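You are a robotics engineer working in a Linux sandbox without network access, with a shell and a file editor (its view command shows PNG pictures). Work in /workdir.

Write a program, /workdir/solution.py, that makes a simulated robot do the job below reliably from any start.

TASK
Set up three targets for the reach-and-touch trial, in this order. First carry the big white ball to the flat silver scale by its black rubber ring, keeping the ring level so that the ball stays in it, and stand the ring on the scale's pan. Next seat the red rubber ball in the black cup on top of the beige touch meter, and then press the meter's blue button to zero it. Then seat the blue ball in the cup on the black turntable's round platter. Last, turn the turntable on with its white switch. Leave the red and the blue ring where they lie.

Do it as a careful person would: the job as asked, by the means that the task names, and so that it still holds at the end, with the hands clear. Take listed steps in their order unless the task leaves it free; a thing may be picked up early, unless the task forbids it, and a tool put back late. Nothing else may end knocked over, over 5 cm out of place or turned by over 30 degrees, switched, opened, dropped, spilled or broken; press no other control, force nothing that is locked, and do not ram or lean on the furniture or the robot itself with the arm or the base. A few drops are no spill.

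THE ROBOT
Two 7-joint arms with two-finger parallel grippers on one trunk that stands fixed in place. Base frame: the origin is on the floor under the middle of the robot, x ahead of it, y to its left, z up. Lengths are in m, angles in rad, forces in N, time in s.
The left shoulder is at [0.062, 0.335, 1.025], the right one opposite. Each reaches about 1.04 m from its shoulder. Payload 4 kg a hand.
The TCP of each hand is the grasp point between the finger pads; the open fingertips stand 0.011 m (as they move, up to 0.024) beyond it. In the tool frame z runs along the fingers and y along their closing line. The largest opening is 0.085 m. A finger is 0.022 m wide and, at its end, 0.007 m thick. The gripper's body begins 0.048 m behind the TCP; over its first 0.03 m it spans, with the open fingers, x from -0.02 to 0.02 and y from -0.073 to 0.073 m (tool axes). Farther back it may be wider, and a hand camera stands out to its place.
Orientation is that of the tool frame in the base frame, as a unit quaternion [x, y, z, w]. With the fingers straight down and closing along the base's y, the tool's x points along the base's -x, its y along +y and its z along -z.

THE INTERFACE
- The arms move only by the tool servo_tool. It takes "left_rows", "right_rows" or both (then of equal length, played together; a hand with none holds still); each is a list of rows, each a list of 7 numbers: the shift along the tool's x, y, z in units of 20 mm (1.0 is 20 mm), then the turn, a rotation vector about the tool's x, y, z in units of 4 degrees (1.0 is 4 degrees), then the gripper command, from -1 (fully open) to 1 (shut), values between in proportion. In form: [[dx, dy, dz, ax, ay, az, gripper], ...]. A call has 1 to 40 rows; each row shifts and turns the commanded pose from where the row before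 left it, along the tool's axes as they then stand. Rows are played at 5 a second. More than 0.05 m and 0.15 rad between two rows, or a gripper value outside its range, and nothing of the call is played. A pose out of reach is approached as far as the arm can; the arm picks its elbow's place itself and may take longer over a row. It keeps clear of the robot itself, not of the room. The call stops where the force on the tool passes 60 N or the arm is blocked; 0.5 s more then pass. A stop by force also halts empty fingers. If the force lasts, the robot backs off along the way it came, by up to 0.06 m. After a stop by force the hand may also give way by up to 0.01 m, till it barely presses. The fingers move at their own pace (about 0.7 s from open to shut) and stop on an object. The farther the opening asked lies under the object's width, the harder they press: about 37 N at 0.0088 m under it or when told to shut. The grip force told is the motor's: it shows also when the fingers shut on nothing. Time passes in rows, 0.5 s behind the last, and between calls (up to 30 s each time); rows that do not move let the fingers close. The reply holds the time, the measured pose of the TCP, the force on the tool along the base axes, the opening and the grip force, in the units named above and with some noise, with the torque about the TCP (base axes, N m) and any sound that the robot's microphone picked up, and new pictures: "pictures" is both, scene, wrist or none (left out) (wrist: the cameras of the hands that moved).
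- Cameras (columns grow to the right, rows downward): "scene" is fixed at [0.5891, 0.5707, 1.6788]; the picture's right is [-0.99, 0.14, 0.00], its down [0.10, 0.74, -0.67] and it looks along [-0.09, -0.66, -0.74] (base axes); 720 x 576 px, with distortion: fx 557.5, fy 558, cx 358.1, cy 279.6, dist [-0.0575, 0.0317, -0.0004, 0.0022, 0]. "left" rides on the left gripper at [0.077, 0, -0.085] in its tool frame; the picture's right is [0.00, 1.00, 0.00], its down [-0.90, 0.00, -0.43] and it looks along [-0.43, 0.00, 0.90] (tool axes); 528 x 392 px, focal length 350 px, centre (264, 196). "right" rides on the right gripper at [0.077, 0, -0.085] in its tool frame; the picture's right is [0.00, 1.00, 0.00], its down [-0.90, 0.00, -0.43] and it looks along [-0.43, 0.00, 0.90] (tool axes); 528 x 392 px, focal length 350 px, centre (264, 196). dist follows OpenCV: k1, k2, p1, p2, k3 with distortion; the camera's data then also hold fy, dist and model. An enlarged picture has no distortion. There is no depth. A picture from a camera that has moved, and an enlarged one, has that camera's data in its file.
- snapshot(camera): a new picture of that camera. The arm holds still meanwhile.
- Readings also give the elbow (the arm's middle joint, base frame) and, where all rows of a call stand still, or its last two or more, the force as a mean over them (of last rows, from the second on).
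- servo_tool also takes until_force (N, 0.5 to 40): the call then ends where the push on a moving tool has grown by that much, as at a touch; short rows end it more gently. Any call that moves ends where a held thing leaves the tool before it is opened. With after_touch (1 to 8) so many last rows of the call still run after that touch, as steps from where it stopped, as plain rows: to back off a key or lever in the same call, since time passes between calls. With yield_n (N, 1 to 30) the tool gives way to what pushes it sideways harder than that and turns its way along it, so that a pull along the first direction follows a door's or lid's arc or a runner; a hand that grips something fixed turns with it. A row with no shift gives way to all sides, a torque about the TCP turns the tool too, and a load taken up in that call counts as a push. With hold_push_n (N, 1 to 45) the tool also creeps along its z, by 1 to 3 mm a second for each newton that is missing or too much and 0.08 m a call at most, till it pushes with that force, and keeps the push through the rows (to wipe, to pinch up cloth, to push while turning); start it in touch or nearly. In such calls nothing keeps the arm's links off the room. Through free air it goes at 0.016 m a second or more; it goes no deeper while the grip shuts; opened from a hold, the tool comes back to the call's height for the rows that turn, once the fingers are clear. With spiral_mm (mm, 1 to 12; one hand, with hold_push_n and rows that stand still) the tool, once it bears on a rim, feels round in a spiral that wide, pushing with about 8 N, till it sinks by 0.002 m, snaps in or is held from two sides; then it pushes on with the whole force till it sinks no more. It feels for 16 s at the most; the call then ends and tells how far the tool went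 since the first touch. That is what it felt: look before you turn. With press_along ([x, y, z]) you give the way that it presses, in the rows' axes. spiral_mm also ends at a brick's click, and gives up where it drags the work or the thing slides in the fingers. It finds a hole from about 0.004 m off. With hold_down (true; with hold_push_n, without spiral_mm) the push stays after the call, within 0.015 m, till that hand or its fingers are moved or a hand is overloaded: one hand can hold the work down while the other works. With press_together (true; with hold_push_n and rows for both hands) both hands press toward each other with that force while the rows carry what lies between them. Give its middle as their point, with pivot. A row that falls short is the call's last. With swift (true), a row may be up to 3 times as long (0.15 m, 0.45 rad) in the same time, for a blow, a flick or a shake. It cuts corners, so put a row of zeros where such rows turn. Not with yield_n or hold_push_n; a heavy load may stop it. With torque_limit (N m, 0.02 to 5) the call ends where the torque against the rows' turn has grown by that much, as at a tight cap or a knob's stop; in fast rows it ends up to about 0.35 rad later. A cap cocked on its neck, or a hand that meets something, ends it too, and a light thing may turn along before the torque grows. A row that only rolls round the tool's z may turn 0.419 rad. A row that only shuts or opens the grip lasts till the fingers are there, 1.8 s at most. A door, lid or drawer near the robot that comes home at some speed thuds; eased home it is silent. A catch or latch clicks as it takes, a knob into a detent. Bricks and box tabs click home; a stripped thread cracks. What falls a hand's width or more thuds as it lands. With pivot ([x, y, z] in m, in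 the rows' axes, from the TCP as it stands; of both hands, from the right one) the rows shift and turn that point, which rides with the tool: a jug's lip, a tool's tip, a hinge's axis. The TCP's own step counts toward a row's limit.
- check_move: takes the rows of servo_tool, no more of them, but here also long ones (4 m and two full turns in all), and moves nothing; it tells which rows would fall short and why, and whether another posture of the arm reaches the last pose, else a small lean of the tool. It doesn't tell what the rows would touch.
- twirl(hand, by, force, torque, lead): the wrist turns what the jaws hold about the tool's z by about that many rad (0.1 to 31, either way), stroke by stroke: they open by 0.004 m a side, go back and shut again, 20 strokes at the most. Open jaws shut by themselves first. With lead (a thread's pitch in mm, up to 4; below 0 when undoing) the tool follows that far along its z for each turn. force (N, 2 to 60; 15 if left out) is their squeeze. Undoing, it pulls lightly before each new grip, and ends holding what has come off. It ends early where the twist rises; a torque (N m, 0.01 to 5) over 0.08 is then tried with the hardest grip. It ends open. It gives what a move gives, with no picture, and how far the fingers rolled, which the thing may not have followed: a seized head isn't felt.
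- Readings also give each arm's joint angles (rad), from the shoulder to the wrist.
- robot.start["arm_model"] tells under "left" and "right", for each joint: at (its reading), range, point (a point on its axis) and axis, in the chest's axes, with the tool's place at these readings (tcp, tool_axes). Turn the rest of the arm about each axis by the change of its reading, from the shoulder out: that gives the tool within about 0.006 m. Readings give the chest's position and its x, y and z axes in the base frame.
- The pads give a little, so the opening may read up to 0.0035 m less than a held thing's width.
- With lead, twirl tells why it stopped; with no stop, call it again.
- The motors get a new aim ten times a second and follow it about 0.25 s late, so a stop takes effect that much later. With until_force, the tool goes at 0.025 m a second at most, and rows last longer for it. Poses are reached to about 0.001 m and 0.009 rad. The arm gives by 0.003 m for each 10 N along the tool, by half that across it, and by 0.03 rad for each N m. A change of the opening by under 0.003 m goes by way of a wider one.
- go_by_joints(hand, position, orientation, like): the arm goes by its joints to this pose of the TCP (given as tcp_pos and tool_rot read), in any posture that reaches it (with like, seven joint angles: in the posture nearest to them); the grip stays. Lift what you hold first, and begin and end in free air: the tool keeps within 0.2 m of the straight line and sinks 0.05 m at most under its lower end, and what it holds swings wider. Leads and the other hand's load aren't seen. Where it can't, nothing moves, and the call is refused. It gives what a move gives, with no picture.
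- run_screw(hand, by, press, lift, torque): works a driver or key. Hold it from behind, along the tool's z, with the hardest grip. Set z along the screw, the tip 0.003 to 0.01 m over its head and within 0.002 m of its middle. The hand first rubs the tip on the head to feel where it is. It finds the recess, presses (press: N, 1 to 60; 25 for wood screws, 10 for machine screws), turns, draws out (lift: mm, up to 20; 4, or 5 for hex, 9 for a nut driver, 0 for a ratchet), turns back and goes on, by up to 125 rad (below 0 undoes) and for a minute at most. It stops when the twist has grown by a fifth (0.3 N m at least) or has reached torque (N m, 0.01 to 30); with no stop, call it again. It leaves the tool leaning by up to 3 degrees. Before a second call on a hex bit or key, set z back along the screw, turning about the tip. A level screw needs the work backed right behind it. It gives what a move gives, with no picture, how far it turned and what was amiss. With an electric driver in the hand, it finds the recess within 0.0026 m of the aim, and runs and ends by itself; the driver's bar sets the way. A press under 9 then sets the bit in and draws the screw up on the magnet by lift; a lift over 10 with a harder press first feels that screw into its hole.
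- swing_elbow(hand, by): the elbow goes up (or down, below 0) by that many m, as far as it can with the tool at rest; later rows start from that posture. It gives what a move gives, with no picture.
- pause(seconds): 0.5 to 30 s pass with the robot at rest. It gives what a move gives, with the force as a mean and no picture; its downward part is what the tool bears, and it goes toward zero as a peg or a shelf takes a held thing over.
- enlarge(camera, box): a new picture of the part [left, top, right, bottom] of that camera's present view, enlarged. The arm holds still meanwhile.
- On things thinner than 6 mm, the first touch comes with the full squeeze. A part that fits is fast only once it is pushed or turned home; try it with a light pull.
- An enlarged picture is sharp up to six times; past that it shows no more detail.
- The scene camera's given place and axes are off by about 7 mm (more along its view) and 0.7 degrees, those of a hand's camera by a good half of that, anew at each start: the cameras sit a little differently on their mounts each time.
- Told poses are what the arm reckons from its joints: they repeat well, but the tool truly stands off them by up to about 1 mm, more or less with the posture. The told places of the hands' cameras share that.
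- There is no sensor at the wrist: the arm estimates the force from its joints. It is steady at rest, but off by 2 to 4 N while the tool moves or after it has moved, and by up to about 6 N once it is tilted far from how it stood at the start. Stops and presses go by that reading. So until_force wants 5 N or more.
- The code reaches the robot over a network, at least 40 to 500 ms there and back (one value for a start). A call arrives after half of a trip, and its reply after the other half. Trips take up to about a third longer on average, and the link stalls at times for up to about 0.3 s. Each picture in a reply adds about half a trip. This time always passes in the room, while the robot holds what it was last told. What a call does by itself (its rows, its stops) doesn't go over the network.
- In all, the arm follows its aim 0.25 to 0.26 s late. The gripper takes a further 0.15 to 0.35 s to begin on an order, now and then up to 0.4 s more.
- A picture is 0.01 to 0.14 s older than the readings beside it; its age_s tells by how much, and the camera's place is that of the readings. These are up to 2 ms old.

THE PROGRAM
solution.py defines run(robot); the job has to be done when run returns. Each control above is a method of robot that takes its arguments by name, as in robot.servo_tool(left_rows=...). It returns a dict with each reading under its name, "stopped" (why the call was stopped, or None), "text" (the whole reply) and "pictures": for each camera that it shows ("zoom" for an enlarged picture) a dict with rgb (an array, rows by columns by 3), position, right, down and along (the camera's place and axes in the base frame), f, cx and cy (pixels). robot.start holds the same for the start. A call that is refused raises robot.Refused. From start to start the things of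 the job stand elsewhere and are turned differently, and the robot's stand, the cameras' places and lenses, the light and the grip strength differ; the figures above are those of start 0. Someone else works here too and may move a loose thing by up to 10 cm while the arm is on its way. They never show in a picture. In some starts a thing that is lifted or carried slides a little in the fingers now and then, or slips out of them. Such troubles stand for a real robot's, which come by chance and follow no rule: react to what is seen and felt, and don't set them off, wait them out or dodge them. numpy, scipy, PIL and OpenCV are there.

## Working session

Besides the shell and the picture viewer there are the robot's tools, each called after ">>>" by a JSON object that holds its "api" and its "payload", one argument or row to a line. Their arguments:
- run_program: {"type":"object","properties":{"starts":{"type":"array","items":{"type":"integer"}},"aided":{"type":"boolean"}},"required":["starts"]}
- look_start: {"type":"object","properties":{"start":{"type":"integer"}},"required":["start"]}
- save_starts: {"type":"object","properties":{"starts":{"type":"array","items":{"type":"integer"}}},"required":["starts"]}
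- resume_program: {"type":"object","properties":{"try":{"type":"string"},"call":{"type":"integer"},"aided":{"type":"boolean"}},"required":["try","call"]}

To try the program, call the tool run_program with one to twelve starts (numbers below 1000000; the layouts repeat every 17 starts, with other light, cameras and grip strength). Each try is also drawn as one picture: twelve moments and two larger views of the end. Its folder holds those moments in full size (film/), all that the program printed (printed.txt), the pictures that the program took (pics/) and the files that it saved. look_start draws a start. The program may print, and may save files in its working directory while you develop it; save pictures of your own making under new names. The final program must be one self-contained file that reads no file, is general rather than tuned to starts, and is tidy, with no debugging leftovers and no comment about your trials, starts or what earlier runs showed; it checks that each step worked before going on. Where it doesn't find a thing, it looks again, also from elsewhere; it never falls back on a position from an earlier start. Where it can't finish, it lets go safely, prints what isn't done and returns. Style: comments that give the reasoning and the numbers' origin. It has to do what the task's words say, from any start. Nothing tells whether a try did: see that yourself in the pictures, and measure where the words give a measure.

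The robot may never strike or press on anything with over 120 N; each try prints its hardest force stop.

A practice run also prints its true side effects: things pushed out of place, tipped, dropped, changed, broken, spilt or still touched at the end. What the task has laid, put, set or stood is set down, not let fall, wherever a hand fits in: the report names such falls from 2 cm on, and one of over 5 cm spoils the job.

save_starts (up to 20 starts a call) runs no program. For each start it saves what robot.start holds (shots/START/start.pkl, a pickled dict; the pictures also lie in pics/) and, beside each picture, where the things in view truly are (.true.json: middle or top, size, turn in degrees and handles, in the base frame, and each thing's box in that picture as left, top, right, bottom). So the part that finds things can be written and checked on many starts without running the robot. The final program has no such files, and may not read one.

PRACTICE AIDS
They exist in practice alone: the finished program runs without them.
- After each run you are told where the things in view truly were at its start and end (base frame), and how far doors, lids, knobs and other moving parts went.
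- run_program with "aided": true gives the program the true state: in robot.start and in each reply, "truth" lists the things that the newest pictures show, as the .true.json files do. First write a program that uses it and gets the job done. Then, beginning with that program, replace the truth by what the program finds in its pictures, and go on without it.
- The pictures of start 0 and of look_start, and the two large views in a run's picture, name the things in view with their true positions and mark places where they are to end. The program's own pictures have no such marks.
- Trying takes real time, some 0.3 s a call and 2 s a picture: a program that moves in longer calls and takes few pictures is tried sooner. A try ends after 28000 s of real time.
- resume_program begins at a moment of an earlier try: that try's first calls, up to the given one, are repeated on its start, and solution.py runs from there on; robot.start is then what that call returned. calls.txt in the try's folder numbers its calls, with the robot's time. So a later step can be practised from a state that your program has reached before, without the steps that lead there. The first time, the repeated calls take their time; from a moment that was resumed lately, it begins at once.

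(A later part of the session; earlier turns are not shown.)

```bash
cd /workdir; sed 's/ q\[.*//' runs/026_start134/log.txt | cut -c1-190 | head -80; cat runs/026_start134/printed.txt | head -40
```

```text
  1 go_by l t10.0 p[0.647, 0.1497, 1.2198] w0.0851 g0.1 F[-0.6, 0.2, 0.4]
  2 snapshot left
  3 go_by r t20.8 p[0.6164, -0.1602, 1.2203] w0.0851 g0.1 F[-1.2, -0.2, 0.1]
  4 snapshot right
SCALE 0.71 [ 0.425  -0.1133  0.868 ] 0
  5 go_by r t25.4 p[0.3763, -0.0502, 1.22] w0.0851 g0.0 F[-1.2, 0.5, 0.1]
  6 snapshot right
SCALE 0.88 [ 0.4233 -0.1091  0.868 ] 0
  7 go_by r t31.6 p[0.4506, -0.2651, 1.0899] w0.0851 g0.1 F[0.5, 0.7, -0.2]
  8 servo r t32.7 p[0.4502, -0.2642, 1.05] w0.0851 g0.2 F[-1.6, 1.2, 1.1]
  9 snapshot right
  10 servo r t35.6 p[0.4474, -0.2515, 0.9908] w0.0851 g0.1 F[-1.5, 0.2, -0.9]
  11 snapshot right
CAL [ 0.4706 -0.2793  0.88  ] [ 0.0039  0.0015  0.     -0.0004  0.0031 -0.0002] 0.9
  12 go_by l t39.8 p[0.4208, 0.1861, 1.0897] w0.0851 g0.0 F[-0.2, 0.2, 0.3]
  13 servo l t40.9 p[0.4214, 0.1849, 1.0487] w0.0851 g0.0 F[-0.6, 0.0, 0.3]
  14 snapshot left
  15 servo l t43.9 p[0.4016, 0.1605, 0.9883] w0.0851 g0.1 F[-1.0, 0.4, 0.1]
  16 snapshot left
CAL [0.4297 0.182  0.878 ] [-0.0043  0.0028  0.0001 -0.0012 -0.0037  0.0003] 1.4
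Done: find the things
  17 servo r t45.8 p[0.4466, -0.2515, 1.0898] w0.0851 g0.0 F[-2.1, -0.8, -0.5]
  18 go_by r t50.0 p[0.6298, -0.3148, 1.0898] w0.0851 g0.2 F[-1.5, -0.4, -0.3]
  19 servo r t50.9 p[0.6295, -0.3152, 1.0721] w0.0851 g0.3 F[-1.9, 0.3, 0.1]
  20 snapshot right
  21 servo r t53.7 p[0.6386, -0.294, 1.0097] w0.0851 g0.0 F[-1.5, -0.3, -0.3]
  22 snapshot right
CAL [ 0.6601 -0.3193  0.902 ] [ 0.0039  0.002  -0.0014 -0.0007  0.0032 -0.0001] 1.0
  23 servo l t55.7 p[0.4015, 0.1613, 1.0897] w0.0851 g0.2 F[-0.8, 0.0, 1.5]
  24 go_by l t60.6 p[0.3356, 0.0416, 1.1557] w0.0851 g0.1 F[-1.3, -1.0, -0.3]
  25 snapshot left
SCALE 0.83 [ 0.4193 -0.1151  0.868 ] 0
ROOM 0.006944444444444444 [ 0.4338 -0.1347  0.8847] 80.0 0.6064022917419469
ROOM 0.0 [ 0.6487 -0.3355  0.8667] 54.99999999999999 1
  26 servo r t66.8 p[0.6378, -0.2944, 1.0901] w0.0851 g0.1 F[-2.2, 0.7, -0.6]
  27 go_by r t75.0 p[0.6176, -0.38, 1.0896] w0.0851 g0.0 F[0.1, 0.7, -1.6]
  28 snapshot right
CAL [ 0.6602 -0.3192  0.902 ] [ 0.0038  0.002  -0.0013 -0.0005  0.0032  0.0002] 1.1
  29 servo r t77.5 p[0.618, -0.379, 0.9374] w0.0851 g0.2 F[-2.4, 1.0, 0.4]
  30 snapshot right
CAL [ 0.6601 -0.3194  0.9019] [ 0.004   0.0016 -0.0013 -0.002   0.003   0.0005] 1.1
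  31 servo r t81.4 p[0.6261, -0.3682, 0.8704] w0.0851 g0.0 F[-2.0, -1.7, -0.7]
  32 servo r t84.4 p[0.6263, -0.3685, 0.8645] w0.0851 g0.1 F[-0.5, -0.1, 0.3]
     > stopped in row 11 (right hand): the force on the tool changed by as much as was asked; the commanded pose now lies on the row's line, as far along as the tool g
LEVEL -0.00020701074681228789
  33 servo r t85.4 p[0.6267, -0.3679, 0.8682] w0.0851 g0.1 F[-0.4, -1.7, -1.0]
  34 snapshot right
CAL [ 0.6601 -0.3194  0.9019] [ 0.0042  0.0017 -0.0015 -0.0019  0.0025  0.0008] 1.2
  35 servo r t87.5 p[0.6489, -0.335, 0.8664] w0.0851 g0.0 F[-2.2, 0.7, -1.8]
  36 servo r t88.4 p[0.6484, -0.3352, 0.8667] w0.0851 g0.0 F[-1.7, 0.9, -0.3]
  37 servo r t89.9 p[0.6485, -0.3353, 0.8667] w0.0752 g22.0 F[-1.0, 1.1, -1.0]
      truth white ball [ 0.66  -0.32   0.902] -> [ 0.662 -0.317  0.905]
RING 0.006 [-0.0002  0.0004  0.0002] 0.0752 22.0
  38 servo r t91.0 p[0.6485, -0.3354, 0.8667] w0.0752 g43.7 F[-0.7, 1.6, -0.5]
CARRY z 0.9347070107468124
  39 servo r t93.1 p[0.6483, -0.3361, 0.9349] w0.0752 g43.2 F[-1.2, 0.0, -2.0]
      truth white ball [ 0.662 -0.317  0.905] -> [ 0.662 -0.317  0.973]
  40 servo r t96.2 p[0.5072, -0.2153, 0.9515] w0.0632 g0.1 F[-1.2, 1.5, 0.1]
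     > stops so far: 1, the hardest at 72 N
     > stopped in row 13 (right hand): the force on the tool passed its limit at 72 N (the readings are from after the stop); the commanded pose is now the measured on
      truth white ball [ 0.662 -0.317  0.973] -> [ 0.41  -0.021  0.917]
Trying to stand the white ball's ring on the scale: the right hand was stopped: stopped in row 13 (right hand): the force on the tool passed its limit at 72 N (the readings are from after th
  41 servo r t97.5 p[0.5091, -0.2193, 0.9513] w0.0851 g0.0 F[0.1, -1.0, -0.2]
     > heard: thud, thud
     > stops so far: 1, the hardest at 72 N
  42 servo r t99.2 p[0.4926, -0.257, 0.9696] w0.0851 g0.0 F[-1.3, -0.5, -0.4]
     > stops so far: 1, the hardest at 72 N
  43 servo r t100.9 p[0.4932, -0.2565, 1.0906] w0.0851 g0.1 F[-0.8, 0.2, -0.8]
     > stops so far: 1, the hardest at 72 N
  44 go_by l t106.2 p[0.55, 0.4505, 1.1497] w0.0851 g0.0 F[-1.2, 0.2, 0.0]
     > stops so far: 1, the hardest at 72 N
  45 go_by r t110.7 p[0.4748, -0.2242, 1.0899] w0.0851 g0.0 F[-0.9, 0.5, -0.7]
     > stops so far: 1, the hardest at 72 N
  46 servo r t111.6 p[0.4752, -0.2226, 1.0725] w0.0851 g0.0 F[-0.8, 0.2, -0.2]
     > stops so far: 1, the hardest at 72 N
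  47 snapshot right
  48 servo r t113.0 p[0.4755, -0.2235, 1.0904] w0.0851 g0.1 F[-1.6, 0.3, -0.3]
     > stops so far: 1, the hardest at 72 N
  49 go_by r t116.0 p[0.4821, -0.237, 1.0901] w0.0851 g0.0 F[-1.1, -0.7, -0.5]
     > stops so far: 1, the hardest at 72 N
Trying to stand the white ball's ring on the scale: the right hand was stopped: stopped in row 13 (right hand): the force on the tool passed its limit at 72 N (the readings are from after the stop); t
Trying to stand the white ball's ring on the scale: not found anywhere: white
Trying to stand the white ball's ring on the scale: not found anywhere: white
Trying to stand the white ball's ring on the scale: not found anywhere: white
Trying to stand the white ball's ring on the scale: not found anywhere: white
Trying to stand the white ball's ring on the scale: not found anywhere: white
Not done: stand the white ball's ring on the scale; seat the red ball on the meter; zero the meter; seat the blue ball on the turntable; switch the turntable on
```

```bash
cd /workdir; wc -l dev/p_*.py; cat dev/p_head.py dev/p_arm.py
```

```text
  293 dev/p_arm.py
   72 dev/p_head.py
  560 dev/p_job.py
  330 dev/p_see.py
 1255 total
"""Sets up the three targets of the reach-and-touch trial.

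The hand cameras survey the table. The right hand carries the white ball by its ring to
the scale, seats the red ball on the touch meter and zeroes the meter; the left hand seats
the blue ball on the turntable and switches that on. Each thing is looked at again just
before the hand gets to it, and each step is checked before the next one begins.

Lengths are in m, forces in N. Yaw and pitch are in degrees. Sizes of things were measured
in rectified pictures and by touch; their places always come from the present pictures.
"""
from collections import deque, namedtuple
from itertools import cycle

import cv2
import numpy as np
from scipy.optimize import least_squares
from scipy.spatial.transform import Rotation

UP = np.array([0.0, 0.0, 1.0])
TABLE = 0.85                        # height of the table's top

RADIUS = {"white": 0.05, "red": 0.03, "blue": 0.028}
WHITE_ON_RING = 0.052               # from the ring's foot to the middle of the white ball
RING_RADIUS, RING_HEIGHT = 0.0395, 0.014

SCALE_HALF = np.array([0.11, 0.085])    # half its length and half its width
PAN_TOP = TABLE + 0.018
PAN_FROM_SCALE = np.array([0.018, 0])   # in a device's own axes, x runs from front to back
SCALE_PRINT = [[-0.086, 0], [-0.086, -0.055]]           # the display and the tare button

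CUP_RADIUS = 0.0395                 # outside; both cups are alike
METER_TOP = TABLE + 0.051
METER_RIM, METER_SEAT = TABLE + 0.075, TABLE + 0.066    # seat: where the ball's foot rests
BUTTON_TOP, BUTTON_SIDE = TABLE + 0.063, 0.02
BUTTON_FROM_CUP = np.array([-0.131, -0.045])
METER_FROM_CUP, METER_HALF = np.array([-0.055, 0]), np.array([0.105, 0.072])

DECK_TOP, PLATTER_TOP = TABLE + 0.046, TABLE + 0.056    # the turntable's lid and platter
PLATTER_RADIUS, CUP_ORBIT = 0.095, 0.045
PLATTER_RIM, PLATTER_SEAT = TABLE + 0.072, TABLE + 0.063
DECK_FROM_PLATTER, DECK_HALF = np.array([-0.036, 0]), np.array([0.14, 0.104])
DISPLAY_FROM_PLATTER = np.array([-0.148, 0.004])
DISPLAY_HALF = np.array([0.013, 0.043])
SWITCH_FROM_PLATTER = np.array([-0.148, 0.080])         # the lever's pivot


class Trouble(Exception):
    """A step could not be done, or did not work."""


def heading(yaw):
    return np.array([np.cos(np.radians(yaw)), np.sin(np.radians(yaw)), 0.0])


def bearing(vector):
    return np.degrees(np.arctan2(vector[1], vector[0]))


def at_height(point, z):
    return np.array([point[0], point[1], z])


def apart(a, b):
    """The distance of two points as seen from above."""
    return np.hypot(a[0] - b[0], a[1] - b[1])


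def offset(origin, yaw, local):
    """Points given by x and y in a thing's own axes, in the base frame."""
    return origin + np.asarray(local) @ np.array([heading(yaw), heading(yaw + 90)])


# ---------------------------------------------------------------------------- moving

OPEN = 0.085
CAMERA = np.array([0.077, 0, -0.085])       # in the tool's axes
CAMERA_TILT = 25.4                          # it looks this much steeper than the fingers
# The TCP's height for free travel: go_by_joints may sink 0.05 m under it, and the fingers
# then still pass 0.04 m over the highest thing, the red ball on the meter.
SAFE = TABLE + 0.24
WITHDRAW = 0.045                            # back along the fingers, this frees them of a thing
# Joint angles with the elbow up and out, well off the straight-up upper arm where the
# shoulder would have to spin round. The two arms' joints are mirror images of each other.
EASY_POSTURE = np.array([-0.3, 0.8, -0.7, 1.4, 0.3, 1.0, 0.0])
EASY_WEIGHT = np.array([0.3, 1.0, 0.6, 0.0, 0.3, 0.6, 0.3])

# The open hand and the wrist as spheres in the tool's axes: x, y, z and radius.
HAND_SPHERES = np.array(
    [[0, side * y, z, radius] for side in (-1, 1) for y, z, radius in
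     ((0.046, 0.002, 0.011), (0.05, -0.025, 0.013), (0.053, -0.06, 0.02))]
    + [[0, 0, -0.07, 0.03], [-0.032, 0, -0.1, 0.025], [*CAMERA, 0.03]]
    + [[0, 0, z, 0.047] for z in np.arange(-0.11, -0.32, -0.04)])

Pose = namedtuple("Pose", "position axes")
# An upright box on the table, given by the middle of its top, and all that lies within
# `rounding` of it. With no width, that makes a ball on a post.
Block = namedtuple("Block", "top yaw half rounding")
# A held ball: the pose at which it was gripped, and its middle in the tool's axes.
Load = namedtuple("Load", "name home middle")


def tool_axes(yaw, pitch):
    """Fingers pointing toward yaw and pitch under level, with the camera on top."""
    sine, cosine = np.sin(np.radians(pitch)), np.cos(np.radians(pitch))
    x, z = heading(yaw) * sine + UP * cosine, heading(yaw) * cosine - UP * sine
    return np.column_stack([x, np.cross(z, x), z])


def shifted(pose, shift):
    return Pose(pose.position + shift, pose.axes)


def backed(pose, distance):
    return shifted(pose, -distance * pose.axes[:, 2])


def between(a, b, share):
    turn = Rotation.from_matrix(a.axes.T @ b.axes).as_rotvec()
    return Pose(a.position + share * (b.position - a.position),
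                a.axes @ Rotation.from_rotvec(share * turn).as_matrix())


def camera_pose(target, distance, yaw, slope=90):
    """The pose from which the hand's camera looks down this slope at the target."""
    axes = tool_axes(yaw, slope - CAMERA_TILT)
    return Pose(target - distance * tool_axes(yaw, slope)[:, 2] - axes @ CAMERA, axes)


def hand_spheres(pose):
    centres = pose.position + HAND_SPHERES[:, :3] @ pose.axes.T
    return np.column_stack([centres, HAND_SPHERES[:, 3]])


def clearance(spheres, blocks):
    """The least gap between the spheres and the blocks; below 0 they overlap."""
    gaps = [1.0]
    for block in blocks:
        local = (spheres[:, :3] - block.top) @ Rotation.from_euler(
            "z", block.yaw, degrees=True).as_matrix()
        local[:, :2] = np.abs(local[:, :2]) - block.half
        outside = np.linalg.norm(np.maximum(local, 0), axis=1)
        gaps.append(np.min(outside - block.rounding - spheres[:, 3]))
    return min(gaps)


def fingertip(opening):
    """How far the fingertips stand beyond the TCP: they swing forward as they shut.

    An arc of the fingers' 0.0575 m links, from 0.011 when open to 0.024 when shut.
    """
    return np.sqrt(0.0575 ** 2 - (opening / 2 - 0.0055) ** 2) - 0.033


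class Arm:
    """The arm's geometry, to choose postures and to tell how easy a pose is."""

    def __init__(self, start, side):
        model = start["arm_model"][side]
        self.mirror = 1 if side == "right" else -1
        self.zero, self.range = np.array(model["at"]), np.array(model["range"])
        self.points = np.array(model["point"]) + start["chest position"]
        self.directions = np.array(model["axis"])
        self.tool = Pose(np.array(model["tcp"]) + start["chest position"],
                         np.array(model["tool_axes"]).T)
        self.shoulder = self.points[1]

    def forward(self, joints):
        """The tool's pose, and its Jacobian."""
        turns = Rotation.from_rotvec(self.directions * (joints - self.zero)[:, None]).as_matrix()
        axes, shift, points, directions = np.eye(3), np.zeros(3), [], []
        for point, direction, turn in zip(self.points, self.directions, turns):
            points.append(axes @ point + shift)
            directions.append(axes @ direction)
            shift, axes = shift + axes @ (point - turn @ point), axes @ turn
        position = axes @ self.tool.position + shift
        jacobian = np.hstack([np.cross(directions, position - np.array(points)), directions]).T
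        return Pose(position, axes @ self.tool.axes), jacobian

    def posture(self, pose):
        """The joint angles nearest to the easy posture that reach the pose, or None."""
        joints = EASY_POSTURE.copy()
        for step in range(80):
            now, jacobian = self.forward(joints)
            error = np.r_[pose.position - now.position,
                          Rotation.from_matrix(pose.axes @ now.axes.T).as_rotvec()]
            pull = 0.4 * EASY_WEIGHT * (EASY_POSTURE - joints) * (step < 65)
            change = pull + jacobian.T @ np.linalg.solve(
                jacobian @ jacobian.T + 1e-4 * np.eye(6), error - jacobian @ pull)
            joints = np.clip(joints + change / max(1, np.abs(change).max() / 0.3), *self.range.T)
        return joints if np.abs(error).max() < 0.001 else None

    def ease(self, pose):
        """How far (rad) the joints stay from their ends at this pose; -1 if out of reach."""
        joints = self.posture(pose)
        if joints is None:
            return -1
        # An elbow bent by under 0.3 rad has next to no reach left.
        return min(np.min(joints - self.range[:, 0]), np.min(self.range[:, 1] - joints),
                   joints[3] - 0.3)


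class Hand:
    """One arm with its gripper and camera. A move that doesn't arrive raises Trouble."""

    def __init__(self, robot, side):
        self.robot, self.side = robot, side
        self.arm = Arm(robot.start, side)
        self.reply = robot.start
        self.opening = OPEN                 # as asked of the fingers
        self.load = None
        self.balance = None                 # the table's colour as this camera shows it
        self.mount = np.zeros(6)            # the camera's shift and turn off its told place

    def reading(self, name):
        return self.reply[f"{self.side}_{name}"]

    @property
    def pose(self):
        return Pose(np.array(self.reading("tcp_pos")),
                    Rotation.from_quat(self.reading("tool_rot")).as_matrix())

    def holds(self):
        """Fingers that are asked for an opening press only while something is between."""
        return self.load is not None and self.reading("grasp_force") > 3

    def load_at(self, pose):
        """A sphere round the load with the hand at this pose, 5 mm wider for its sliding."""
        if not self.holds():
            raise Trouble(f"the {self.side} hand has lost its load")
        return np.r_[pose.position + pose.axes @ self.load.middle, RADIUS[self.load.name] + 0.005]

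    def look(self):
        picture = self.robot.snapshot(camera=self.side)["pictures"][self.side]
        if self.balance is None:
            # The first picture shows mostly the grey table, which so becomes (1, 1, 1).
            upper = picture["rgb"][:FINGER_PIXELS[:, 1].min()].reshape(-1, 3)
            self.balance = np.median(upper, axis=0).astype("f") + 4
        return View(picture, self.balance, self.mount)

    def rows(self, pose, step):
        """servo_tool's rows for the straight line from the present pose to this one."""
        start = self.pose
        shift = pose.position - start.position
        turn = Rotation.from_matrix(start.axes.T @ pose.axes).as_rotvec()
        count = int(max(np.linalg.norm(shift) / step, np.linalg.norm(turn) / (4 * step))) + 1
        return [[*(shift @ between(start, pose, row / count).axes / count / 0.02).tolist(),
                 *(np.degrees(turn) / count / 4).tolist(), float(1 - 2 * self.opening / OPEN)]
                for row in range(count)]

    def play(self, rows, **options):
        """Plays the rows, and gives the reason if they were stopped."""
        for first in range(0, len(rows), 40):
            self.reply = self.robot.servo_tool(
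                **{f"{self.side}_rows": rows[first:first + 40]}, **options)
            if self.reply["stopped"] or "out of reach" in self.reply["text"]:
                return self.reply["stopped"] or "the pose is out of reach"
        return None

    def move(self, pose, step=0.03, within=0.003, **options):
        """A straight move at `step` a row, mended until it is within that of the pose."""
        for _ in range(3):
            stopped = self.play(self.rows(pose, step), **options)
            if stopped:
                raise Trouble(f"the {self.side} hand was stopped: {stopped}")
            miss = np.linalg.norm(self.pose.position - pose.position)
            if miss < within:
                return
        if miss > 0.003:
            raise Trouble(f"the {self.side} hand stays {miss:.3f} m off its aim")

    def feel(self, shift, force=5):
        """Creeps by that shift, and tells whether a touch ended it."""
        stopped = self.play(self.rows(shifted(self.pose, shift), 0.001), until_force=force)
        if stopped and "force on the tool changed" not in stopped:
            raise Trouble(f"the {self.side} hand was stopped: {stopped}")
        return bool(stopped)

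    def grip(self, opening):
        self.opening = opening
        self.play(self.rows(self.pose, 1))

    def take(self, name, middle, opening, widths):
        """Shuts the fingers, and tells whether they press on something of such a width."""
        self.grip(opening)
        self.load = Load(name, self.pose, (middle - self.pose.position) @ self.pose.axes)
        return widths[0] < self.reading("width") < widths[1] and self.reading("grasp_force") > 6

    def release(self):
        """Opens the fingers, and draws them back the way they point."""
        self.grip(OPEN)
        self.load = None
        self.move(backed(self.pose, WITHDRAW), 0.01)

    def overhead(self, pose):
        """The pose raised to the safe height, and drawn in as far as the arm's reach asks."""
        high = shifted(pose, UP * max(0, SAFE - pose.position[2]))
        nearer = (shifted(high, -way * heading(self.yaw_to(pose.position)))
                  for way in np.arange(0, 0.15, 0.02))
        return next((there for there in nearer if self.arm.ease(there) > 0.1), high)

    def rise(self):
        if self.pose.position[2] < SAFE - 0.01:
            self.move(self.overhead(self.pose))

    def travel(self, pose):
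        """Goes anywhere: up, across by the joints into an easy posture, and down."""
        high = self.overhead(pose)
        joints = self.arm.posture(high)
        if joints is None:
            raise Trouble(f"the {self.side} hand can't reach {pose.position.round(2)}")
        self.rise()
        self.reply = self.robot.go_by_joints(
            hand=self.side, position=high.position.tolist(), like=joints.tolist(),
            orientation=Rotation.from_matrix(high.axes).as_quat().tolist())
        if self.reply["stopped"]:
            raise Trouble(f"the {self.side} arm was stopped: {self.reply['stopped']}")
        if np.linalg.norm(high.position - pose.position) > 0.001:
            self.move(pose)

    def park(self):
        """High up on its own side, out of the other hand's way."""
        place = np.array([0.55, -0.45 * self.arm.mirror, SAFE + 0.06])
        if apart(self.pose.position, place) > 0.05:
            self.travel(Pose(place, tool_axes(0, 65)))

    def yaw_to(self, point):
        return bearing(point - self.arm.shoulder)

    def look_at(self, point, distance, turn=0):
        """A picture of the point from straight above, or as nearly so as the arm reaches."""
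        for slope in (90, 80, 70, 60, 50):
            pose = camera_pose(point, distance, self.yaw_to(point) + turn, slope)
            if self.arm.ease(shifted(pose, UP * max(0, SAFE - pose.position[2]))) > 0.1:
                break
        self.travel(pose)
        return self.look()

    def calibrate(self, sightings, height):
        """Finds the camera's mount from views of one point, and gives that point.

        Each sighting is a view and the point as placed by it. A mount's error turns with
        the hand while the point stays, which tells the two apart. The weights are the
        spreads to be expected: for the mount 3.5 mm across its view, 6 mm along it and 0.35
        degrees; for a sighting 0.6 mm across it and more along it; 1 mm for the known height.
        """
        def misfit(unknown):
            shift, turn, point = unknown.reshape(3, 3)
            parts = [shift / [0.0035, 0.0035, 0.006], turn / 0.006, [(point[2] - height) / 0.001]]
            for view, seen in sightings:
                sight = (seen - view.origin) @ view.axes
                miss = ((point - view.told_origin) @ view.told_axes
                        - shift - sight - np.cross(turn, sight))
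                along = sight * (miss @ sight) / (sight @ sight)
                parts += [(miss - along) / 0.0006, along / (0.0006 + 0.03 * sight @ sight)]
            return np.concatenate(parts)

        fit = least_squares(misfit, np.r_[np.zeros(6), sightings[0][1]], x_scale=0.001)
        trace('CAL', fit.x[6:], fit.x[:6], round(fit.cost, 1))
        # A sound fit leaves a cost of a few units; far more means that the point has moved.
        if fit.cost > 25:
            raise Trouble("the views don't agree")
        self.mount = fit.x[:6]
        return fit.x[6:]
```

```bash
cd /workdir; cat dev/p_job.py
```

```text
# ---------------------------------------------------------------------------- the job

TRIES = 6                           # of each step

# Where the cameras go, 0.48 m over the table, until all things are found. One picture
# covers about 0.5 by 0.7 m; together they cover all that the arms reach.
STATIONS = [("left", 0.68, 0.15), ("right", 0.65, -0.16), ("right", 0.41, -0.05),
            ("left", 0.41, 0.18), ("right", 0.46, -0.36), ("left", 0.46, 0.45),
            ("right", 0.74, -0.40), ("left", 0.74, 0.42), ("right", 0.56, 0.0)]
# After a round that has missed something they all move, and glare and fingers with them.
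STATION_SHIFTS = [(0, 0), (-0.06, 0.04), (-0.02, -0.06), (-0.02, 0.06), (-0.07, -0.04)]

# The ball overhangs the ring, so the fingers come from the side, as flat as the box under
# the gripper allows. Their tips stop 6 mm short of the ring's middle: 3 mm farther they
# would squeeze the ball, 3 mm less and they would slip off the ring.
RING_PITCH, RING_SHORT = 26, 0.006
# Openings asked: the first tries the 79 mm ring with some 10 N and can't squeeze the ball
# out if it misses; the second holds it with the full force.
RING_TRY, RING_SQUEEZE = 0.070, 0.062
RING_HELD = (0.0725, 0.0785)        # openings read on the ring; more is the ball
SKIM = 0.0008                       # the fingers' lower corners over the table
ON_PAN = 0.025                      # this near the pan's middle, the whole ring is on the pan

# From the TCP to the middle of a gripped ball. The pads, which swing forward, are then centred
# on a small ball. The white one is wider than they open: their tips meet it at 0.0373 and
# hold it by friction if pressed on by 2 mm. Pressed on by 6 mm they would stay wedged on it.
DEPTH = {"white": 0.035, "red": 0.0105, "blue": 0.0105}
# Openings read on a ball that is well held. Under 83.5 mm, the white one slants too much
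# at the fingertips for their friction.
BALL_HELD = {"white": (0.0835, 0.088), "red": (0.056, 0.063), "blue": (0.052, 0.059)}


def ring_pose(foot, yaw, short=RING_SHORT):
    """The pose that grips a ring standing at foot.

    The fingers are 22 mm wide, and their slanting tips meet the ring 13 mm over its foot.
    """
    axes = tool_axes(yaw, RING_PITCH)
    corner = foot + SKIM * UP - heading(yaw) * (short + 0.013 * np.tan(np.radians(RING_PITCH)))
    return Pose(corner + 0.011 * axes[:, 0] - fingertip(0.078) * axes[:, 2], axes)


class Job:
    def __init__(self, robot):
        self.robot = robot
        self.left, self.right = Hand(robot, "left"), Hand(robot, "right")
        self.known = {}                     # each thing as it was last seen
        self.ring = None                    # where the hand last left the black ring
        self.watch_yaws = cycle((-55, -80))
        self.station_shifts = deque(STATION_SHIFTS)

    def other(self, hand):
        return self.left if hand is self.right else self.right

    # ------------------------------------------------------------------------ finding

    def floor_under(self, point):
        """The device that a ball at this place lies on, if any, and the height of its foot."""
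        meter, turntable, scale = (self.known[name] for name in ("meter", "turntable", "scale"))

        def over(origin, yaw, middle, half):
            away = point - offset(origin, yaw, middle)
            return np.all(np.abs([away @ heading(yaw), away @ heading(yaw + 90)]) < half)

        floors = [(apart(point, meter.cup) < CUP_RADIUS, "meter", METER_SEAT),
                  (over(meter.cup, meter.yaw, METER_FROM_CUP, METER_HALF), "meter", METER_TOP),
                  (apart(point, turntable.cup) < CUP_RADIUS, "turntable", PLATTER_SEAT),
                  (apart(point, turntable.platter) < PLATTER_RADIUS, "turntable", PLATTER_TOP),
                  (over(turntable.platter, turntable.yaw, DECK_FROM_PLATTER, DECK_HALF),
                   "turntable", DECK_TOP),
                  (over(scale.middle, scale.yaw, [0, 0], SCALE_HALF), "scale", PAN_TOP)]
        return next(((name, z) for under, name, z in floors if under), (None, TABLE))

    def blocks(self, *but):
        """What stands on the table, for keeping clear of it; a device counts with its controls."""
        blocks = []
        for name, thing in self.known.items():
            if name in ("meter", "turntable"):
                blocks.append(Block(thing.cup, 0, [0.036, 0.036], 0))
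            if name in but:
                continue
            if name == "meter":
                top = offset(at_height(thing.cup, BUTTON_TOP), thing.yaw, METER_FROM_CUP)
                blocks.append(Block(top, thing.yaw, METER_HALF, 0))
            elif name == "turntable":
                top = offset(at_height(thing.platter, PLATTER_RIM), thing.yaw, DECK_FROM_PLATTER)
                blocks.append(Block(top, thing.yaw, DECK_HALF, 0))
            elif name == "scale":
                blocks.append(Block(thing.middle, thing.yaw, SCALE_HALF, 0))
            else:
                blocks += [Block(thing, 0, [0, 0], RADIUS[name]),
                           Block(at_height(thing, TABLE + RING_HEIGHT), 0, [0.035, 0.035], 0)]
        return blocks

    def find(self, name, view):
        """The named thing as this picture shows it, or None."""
        if name == "meter":
            return find_meter(view)
        if name == "turntable":
            return find_turntable(view)
        if name == "scale":
            return find_scale(view, self.known.get("meter"))
        floor = self.floor_under(self.known[name])[1] if name in self.known else TABLE
        if name == "white":
            return find_white_ball(view, floor)
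        return find_small_ball(view, name, floor)

    def survey(self, near=None):
        """Looks from one station after another, nearest first, until every thing has a place."""
        def missing():
            return [name for name in ("meter", "turntable", "scale", *RADIUS)
                    if name not in self.known]

        for side, x, y in sorted(STATIONS, key=lambda s: 0 if near is None else apart(s[1:], near)):
            if not missing():
                break
            hand = getattr(self, side)
            station = camera_pose(at_height(np.add((x, y), self.station_shifts[0]), TABLE), 0.48, 0)
            if apart(self.other(hand).pose.position, station.position) < 0.27:
                self.other(hand).park()
            hand.travel(station)
            view = hand.look()
            for name in missing():
                found = self.find(name, view)
                if found is not None:
                    self.known[name] = found
        if missing():
            self.station_shifts.rotate(-1)
            raise Trouble("not found anywhere: " + ", ".join(missing()))

    def look_closely(self, hand, name):
        """A view of a ball from straight above it.

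        If the ball isn't there, the hand looks again turned, and then all over the table.
        """
        misses = 0
        for _ in range(7):
            last = self.known[name]
            view = hand.look_at(last, 0.28, 25 * (misses % 2))
            ball = self.find(name, view)
            if ball is None:
                misses += 1
                if misses % 2 == 0:
                    self.survey(near=self.known.pop(name))
                    self.other(hand).park()
                continue
            self.known[name] = ball
            if apart(ball, last) < 0.03 and self.floor_under(ball) == self.floor_under(last):
                return view
        raise Trouble(f"the {name} ball can't be made out from close by")

    def look_again(self, hand, name, sightings=None):
        """Makes sure that a ball is still in its place, and makes that place surer.

        With a list of earlier sightings, all of them together mend the camera's mount too.
        """
        view = hand.look()
        ball, last = self.find(name, view), self.known[name]
        if ball is None or apart(ball, last) > 0.02:
            raise Trouble(f"the {name} ball isn't where it was")
        floor = self.floor_under(last)[1]
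        if sightings is None:
            # Known heights are surer than the ball's size: it lies low, or on a ring's rim.
            heights = floor + RADIUS[name] + np.array([0, RING_HEIGHT])
            self.known[name] = view.slid(ball, heights[np.abs(heights - ball[2]).argmin()])
        else:
            sightings.append((view, ball))
            self.known[name] = hand.calibrate(
                sightings, floor + (WHITE_ON_RING if name == "white" else RADIUS[name]))
        return self.known[name]

    def sight(self, hand, name):
        """Two sightings of a ball in its ring, with the hand turned between them."""
        sightings = [(self.look_closely(hand, name), self.known[name])]
        ball = self.known[name]
        turned = [camera_pose(ball, 0.22, hand.yaw_to(ball) + turn * hand.arm.mirror, slope)
                  for slope in (90, 75) for turn in (-50, 50, -30, 30)]
        hand.move(next((pose for pose in turned if hand.arm.ease(pose) > 0.25), hand.pose))
        self.look_again(hand, name, sightings)
        return sightings

    def find_things(self):
        """The cameras sit up to 1 cm off their told places, which each one has to learn."""
        self.survey()
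        self.sight(self.right, "red")
        self.sight(self.left, "blue")

    # ------------------------------------------------------------------------ handling

    def roomiest(self, hand, options, blocks):
        """Of options (drawback, pose, ...), the one with most room to things and joints' ends.

        2 cm and 0.4 rad are room enough, also where the hand comes and goes; with that much,
        the drawback decides.
        """
        def room(pose):
            return min(min(1, clearance(hand_spheres(there), blocks) / 0.02,
                           hand.arm.ease(there) / 0.4) for there in (pose, backed(pose, WITHDRAW)))

        best = max(options, key=lambda option: room(option[1]) - option[0])
        trace('ROOM', best[0], best[1].position, bearing(best[1].axes[:, 2]), room(best[1]))
        if room(best[1]) < 0.1:
            raise Trouble(f"there is no room for the {hand.side} hand")
        return best

    def pick_ball(self, hand, name):
        """Grips a ball from above, looking at it twice more on the way."""
        ball, radius = self.known[name], RADIUS[name]
        # A pitch of 72 puts the camera over the ball, where a ring doesn't shift its outline.
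        options = [(abs(turn) / 3600 + (72 - pitch) / 100,
                    backed(Pose(ball, tool_axes(hand.yaw_to(ball) + turn, pitch)), DEPTH[name]))
                   for turn in range(-90, 91, 15) for pitch in (72, 62, 52, 42)]
        pose = self.roomiest(hand, options, self.blocks(name, self.floor_under(ball)[0]))[1]
        hand.travel(hand.overhead(backed(pose, 0.07)))
        self.look_again(hand, name)
        hand.move(backed(pose, 0.07), 0.025)
        ball = self.look_again(hand, name)
        for deeper in (0, 0.002, 0.004):
            hand.move(backed(Pose(ball, pose.axes), DEPTH[name] - deeper),
                      within=0.001, until_force=15)
            # Asking for 8 mm under its width gives nearly the full squeeze.
            held = hand.take(name, ball, min(2 * radius, OPEN) - 0.008, BALL_HELD[name])
            trace('PICK', name, ball, hand.load.middle, hand.reading("width"), hand.reading("grasp_force"))
            if held:
                return
            hand.grip(OPEN)
        raise Trouble(f"the fingers get no hold on the {name} ball")

    def pose_to_put(self, hand, goal):
        """The pose that has the held ball at the goal, as steep as the arm easily reaches."""
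        for pitch in range(72, 39, -4):
            axes = tool_axes(hand.yaw_to(goal), pitch)
            pose = Pose(goal - axes @ hand.load.middle, axes)
            if hand.arm.ease(shifted(pose, 0.04 * UP)) > 0.25:
                break
        return pose

    def carry(self, hand, goal):
        """Lifts the load until it clears all things by 15 mm, and takes it to the goal."""
        start, blocks = hand.pose, self.blocks(hand.load.name)
        for z in np.arange(min(SAFE, max(start.position[2], goal.position[2])), SAFE + 0.01, 0.005):
            ends = [Pose(at_height(pose.position, z), pose.axes) for pose in (start, goal)]
            way = [between(*ends, share) for share in np.linspace(0, 1, 25)]
            if all(clearance(np.vstack([hand_spheres(pose), hand.load_at(pose)]), blocks) > 0.015
                   for pose in way):
                break
        trace('CARRY z', z)
        if z > start.position[2] + 0.002:
            hand.move(ends[0], 0.01)
        hand.move(ends[1], 0.02)

    def set_down(self, hand, pose, unsure):
        """Lowers the load until it bears, within `unsure` of the pose, and lets go."""
        hand.move(shifted(pose, (unsure + 0.008) * UP), 0.01, within=0.0015)
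        # The force reading wanders, so a touch counts only where there is something to touch.
        for _ in range(4):
            touched = hand.feel(UP * (pose.position[2] - unsure - 0.004 - hand.pose.position[2]))
            if not touched or hand.pose.position[2] < pose.position[2] + unsure:
                break
        trace('DOWN', touched, hand.pose.position - pose.position)
        if not touched:
            raise Trouble(f"nothing bears the {hand.side} hand's load")
        hand.release()

    def let_go(self):
        """Puts back whatever a hand still holds, and lifts both hands clear."""
        for hand in (self.left, self.right):
            try:
                if hand.holds():
                    if apart(hand.pose.position, hand.load.home.position) > 0.005:
                        self.carry(hand, shifted(hand.load.home, 0.02 * UP))
                    self.set_down(hand, hand.load.home, 0.008)
                elif hand.load is not None:
                    # A lost thing is looked for first where it fell.
                    name = hand.load.name
                    self.known[name] = at_height(hand.pose.position, self.known[name][2])
                    hand.release()
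                elif hand.pose.position[2] < TABLE + 0.14:
                    hand.move(backed(hand.pose, WITHDRAW), 0.01)
                hand.rise()
                if hand.opening < OPEN:
                    hand.grip(OPEN)
            except (Trouble, self.robot.Refused) as trouble:
                print(f"The {hand.side} hand isn't clear: {trouble}")

    # ------------------------------------------------------------------------ white ball

    def face_scale(self):
        """Posts the left camera by the scale, at another place each time."""
        self.left.travel(camera_pose(self.known["scale"].pan, 0.45, next(self.watch_yaws), 63))

    def watch_scale(self, *hidden):
        """The pan as the left camera sees it now, with the spheres that hide it left out."""
        view = self.left.look()
        view.hide([*hand_spheres(self.right.pose), *hidden])
        scale = find_scale(view, self.known["meter"], self.known.pop("scale"))
        if scale is None:
            raise Trouble("the scale isn't where it was")
        self.known["scale"] = scale
        return scale.pan

    def place_on_pan(self):
        """The ring's place on the pan, and the hand's yaw there.

        The hand stays on the right, out of the left camera's sight line. The pan is 6 cm
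        wider than the ring, which may stand a little aside if that gives the hand room.
        """
        places = [(abs(yaw - 55) / 3600 + 25 * abs(aside),
                   self.known["scale"].pan + aside * heading(yaw + 90), yaw)
                  for yaw in range(40, 116, 5) for aside in (-0.016, -0.008, 0, 0.008, 0.016)]
        return self.roomiest(self.right, [(drawback, ring_pose(foot, yaw), foot, yaw)
                                          for drawback, foot, yaw in places],
                             self.blocks("white", "scale"))[2:]

    def grip_ring(self, sightings):
        """Grips the ring under the white ball, and gives how far short of its middle."""
        hand = self.right
        device, floor = self.floor_under(self.known["white"])

        def look_again():
            return at_height(self.look_again(hand, "white", sightings), floor)

        # Near the yaw that it will have on the pan, the hand has little to turn on the way.
        foot = at_height(self.known["white"], floor)
        yaw = self.roomiest(hand, [(abs(yaw - 55) / 3600, ring_pose(foot, yaw), yaw)
                                   for yaw in range(-45, 116, 5)], self.blocks("white", device))[2]
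        hand.travel(hand.overhead(ring_pose(foot, yaw, 0.06)))
        hand.move(shifted(ring_pose(look_again(), yaw, 0.06), 0.07 * UP), 0.025)
        # The grip's height must be right to a millimetre, so feel for the table beside the
        # ring. Open fingers are shorter than gripping ones and touch it 2 mm lower.
        beside = ring_pose(look_again(), yaw, WITHDRAW)
        hand.move(shifted(beside, 0.004 * UP), until_force=15)
        touched = hand.feel(-0.011 * UP)
        level = touched * np.clip(hand.pose.position[2] - beside.position[2] + 0.002, -0.002, 0.002)
        trace('LEVEL', level)
        hand.move(shifted(beside, (level + 0.002) * UP))
        foot = look_again() + level * UP

        short = RING_SHORT
        for _ in range(4):
            hand.move(ring_pose(foot, yaw, short), 0.008, within=0.0007)
            held = hand.take("white", self.known["white"], RING_TRY, RING_HELD)
            trace('RING', short, hand.pose.position - ring_pose(foot, yaw, short).position, hand.reading("width"), hand.reading("grasp_force"))
            if held:
                hand.grip(RING_SQUEEZE)
                return short
            short += 0.004 if hand.reading("width") > RING_HELD[1] else -0.003
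            hand.grip(OPEN)
        raise Trouble("the fingers get no hold on the ring")

    def carry_ring(self, sightings):
        """The right camera sees little but the ball, so the left one watches the scale."""
        hand = self.right
        pan = self.watch_scale()
        place = self.place_on_pan()
        short = self.grip_ring(sightings)

        def scale_stays():
            return apart(self.watch_scale(hand.load_at(hand.pose)), pan) < 0.01

        for _ in range(4):
            put = ring_pose(*place, short)
            self.carry(hand, shifted(put, 0.02 * UP))
            if scale_stays():
                hand.move(shifted(put, 0.02 * UP), 0.012)
                if scale_stays():
                    break
            pan, place = self.known["scale"].pan, self.place_on_pan()
        else:
            raise Trouble("the scale doesn't stay in its place")
        self.set_down(hand, put, 0.005)
        self.known["white"] = place[0] + WHITE_ON_RING * UP

    def put_ball_back(self):
        """After a slip the white ball may lie beside its ring or on its rim: puts it back in."""
        hand = self.right
        self.left.park()
        self.look_closely(hand, "white")
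        ball, floor = self.known["white"], self.floor_under(self.ring)[1]
        # The camera peers past the ball, first from the side where the ring was left.
        for turn in (0, 120, -120):
            spot = at_height(self.ring, floor) + 0.04 * heading(bearing(self.ring - ball) + turn)
            view = hand.look_at(spot, 0.32)
            rings = [ring for ring in find_rings(view, floor, self.ring, ball)
                     if all(apart(ring, self.known[name]) > 0.04 for name in ("red", "blue"))]
            trace('RINGS', ball, rings)
            if rings:
                break
        else:
            if on_rim(ball, floor):
                raise Trouble("the ring under the white ball can't be made out")
            return                          # the ball hides the ring, so it lies in it
        floor = self.floor_under(rings[0])[1]
        self.ring = view.slid(rings[0], floor + RING_HEIGHT / 2)
        self.pick_ball(hand, "white")
        # Feeling for the seat would wedge the ball, so the hand stops 4 mm over it.
        seat = at_height(self.ring, floor + WHITE_ON_RING)
        put = self.pose_to_put(hand, seat + 0.004 * UP)
        self.carry(hand, shifted(put, 0.025 * UP))
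        hand.move(put, until_force=10)
        hand.release()
        self.known["white"] = seat
        self.look_again(hand, "white")

    def weigh_white_ball(self):
        self.survey()
        if self.ring is not None:
            self.put_ball_back()
        if apart(self.known["white"], self.known["scale"].pan) > ON_PAN:
            sightings = self.sight(self.right, "white")
            self.face_scale()
            try:
                self.carry_ring(sightings)
            finally:
                self.ring = self.right.pose.position
        else:
            self.face_scale()
        self.right.rise()

        expected = self.known["white"]
        pan = self.watch_scale([*expected, RADIUS["white"]])
        # Against the polished pan the ball's edge may be the brighter or the darker side.
        view = self.left.look()
        ball, support = fit_outline(view, view.light, expected, RADIUS["white"], True, 0,
                                    (0.25, 0.12, 0.06))
        trace('ONPAN', support, ball - expected, ball - pan)
        if support < 0.45 or abs(ball[2] - expected[2]) > 0.03:
            raise Trouble("the white ball isn't seen where it was put")
        self.known["white"] = view.slid(ball, expected[2])
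        if apart(self.known["white"], pan) > ON_PAN:
            raise Trouble("the white ball isn't on the pan")

    # ------------------------------------------------------------------------ small balls

    def seat_ball(self, hand, name, device, rim, seat):
        radius = RADIUS[name]
        self.survey()
        self.other(hand).park()
        self.look_closely(hand, name)
        cup = self.known[device].cup
        if apart(self.known[name], cup) < 0.015:
            return
        self.pick_ball(hand, name)
        # 6 cm short of the cup, the camera sees it over the ball.
        put = self.pose_to_put(hand, at_height(cup, seat + radius))
        self.carry(hand, shifted(put, 0.035 * UP - 0.06 * heading(hand.yaw_to(cup))))
        view, load = hand.look(), hand.load_at(hand.pose)
        ball, support = fit_outline(view, view.tint(name), load[:3], radius, True, 1,
                                    (0.35, 0.15, 0.06))
        view.hide([[*ball, load[3]]])
        cups = find_cups(view, rim, cup, 0.03)
        if support < 0.45 or not cups:
            raise Trouble(f"the {name} ball and its cup aren't both seen")
        # The ball may have slid in the fingers: the picture tells how far sideways, and the
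        # touch will tell how far down.
        goal = at_height(cups[0], seat + radius)
        put = shifted(hand.pose, goal - view.slid(ball, load[2]))
        trace('CUP', cup, cups[0], ball - load[:3], support)
        hand.move(shifted(put, 0.035 * UP), 0.02)
        self.set_down(hand, put, 0.012)

        self.known[name] = goal
        hand.move(backed(hand.pose, 0.06))
        if apart(self.look_again(hand, name), goal) > 0.012:
            raise Trouble(f"the {name} ball isn't seen in the cup")
        trace('SEATED', self.known[name] - goal)

    def seat_red_ball(self):
        self.seat_ball(self.right, "red", "meter", METER_RIM, METER_SEAT)

    def seat_blue_ball(self):
        self.seat_ball(self.left, "blue", "turntable", PLATTER_RIM, PLATTER_SEAT)

    # ------------------------------------------------------------------------ controls

    def zero_meter(self):
        hand, rough = self.right, self.known["meter"].button
        for turn in (0, 25, -25):
            buttons = [button for button in find_buttons(hand.look_at(rough, 0.24, turn))
                       if apart(button, rough) < 0.025]
            if buttons:
                break
        else:
            raise Trouble("the zero button isn't seen from close by")
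        trace('BUTTON', rough, buttons)
        # The shut fingers lean a little, for reach. Their lowest edge, 11 mm off the tool's
        # axis, comes down 2 mm before the button's middle.
        axes = tool_axes(hand.yaw_to(rough), 78)
        touch = Pose(buttons[0] - fingertip(0) * axes[:, 2] + 0.009 * axes[:, 0], axes)
        hand.grip(0)
        hand.move(shifted(touch, 0.008 * UP), 0.02, within=0.0015)
        # The button sinks 4 mm under a few N and clicks near the bottom.
        hand.feel(-0.018 * UP, force=10)
        clicked = "click" in hand.reply["text"]
        trace('PRESS', clicked, hand.pose.position - touch.position)
        hand.move(shifted(touch, 0.03 * UP))
        hand.grip(OPEN)
        if not clicked:
            raise Trouble("the zero button didn't click")

    def platter_turns(self):
        """Whether the blue ball goes round the platter's middle, as it does in its cup."""
        hand, platter = self.left, self.known["turntable"].platter
        views = [hand.look_at(platter, 0.32)]
        self.robot.pause(seconds=0.7)
        views.append(hand.look())
        balls = [find_small_ball(view, "blue", PLATTER_SEAT) for view in views]
        trace('TURNS', balls, platter)
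        if any(ball is None or abs(apart(ball, platter) - CUP_ORBIT) > 0.02 for ball in balls):
            raise Trouble("the blue ball isn't seen on the platter")
        return apart(*balls) > 0.006

    def switch_on(self):
        hand, turntable = self.left, self.known["turntable"]
        for turn in (0, 25, -25):
            pivot = find_switch(hand.look_at(turntable.switch, 0.24, turn),
                                turntable.switch, turntable.yaw)
            if pivot is not None:
                break
        else:
            raise Trouble("the white switch isn't seen from close by")
        trace('SWITCH', turntable.switch, pivot)
        # The lever leans 14 mm forward and stands 18 mm high. The shut fingers come down
        # 28 mm before its pivot, to 10 mm over the lid, and push it back.
        backward, axes = heading(turntable.yaw), tool_axes(turntable.yaw, 82)
        corner = pivot - 0.028 * backward + 0.01 * UP
        ready = Pose(corner - fingertip(0) * axes[:, 2] - 0.011 * axes[:, 0], axes)
        hand.grip(0)
        hand.move(shifted(ready, 0.03 * UP))
        hand.move(ready, within=0.0015, until_force=15)
        hand.feel(0.033 * backward, force=10)
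        trace('PUSH', "click" in hand.reply["text"], hand.pose.position - ready.position)
        hand.move(shifted(ready, 0.01 * backward + 0.03 * UP), 0.015)
        hand.grip(OPEN)
        if not self.platter_turns():
            raise Trouble("the platter doesn't turn")
        hand.park()


def run(robot):
    job = Job(robot)
    steps = [("find the things", job.find_things),
             ("stand the white ball's ring on the scale", job.weigh_white_ball),
             ("seat the red ball on the meter", job.seat_red_ball),
             ("zero the meter", job.zero_meter),
             ("seat the blue ball on the turntable", job.seat_blue_ball),
             ("switch the turntable on", job.switch_on)]
    for number, (name, step) in enumerate(steps):
        # Each try of a step begins with empty hands and a fresh look.
        for _ in range(TRIES):
            try:
                step()
                print(f"Done: {name}")
                break
            except (Trouble, robot.Refused) as trouble:
                print(f"Trying to {name}: {trouble}")
                job.let_go()
        else:
            print("Not done: " + "; ".join(name for name, _ in steps[number:]))
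            return
```

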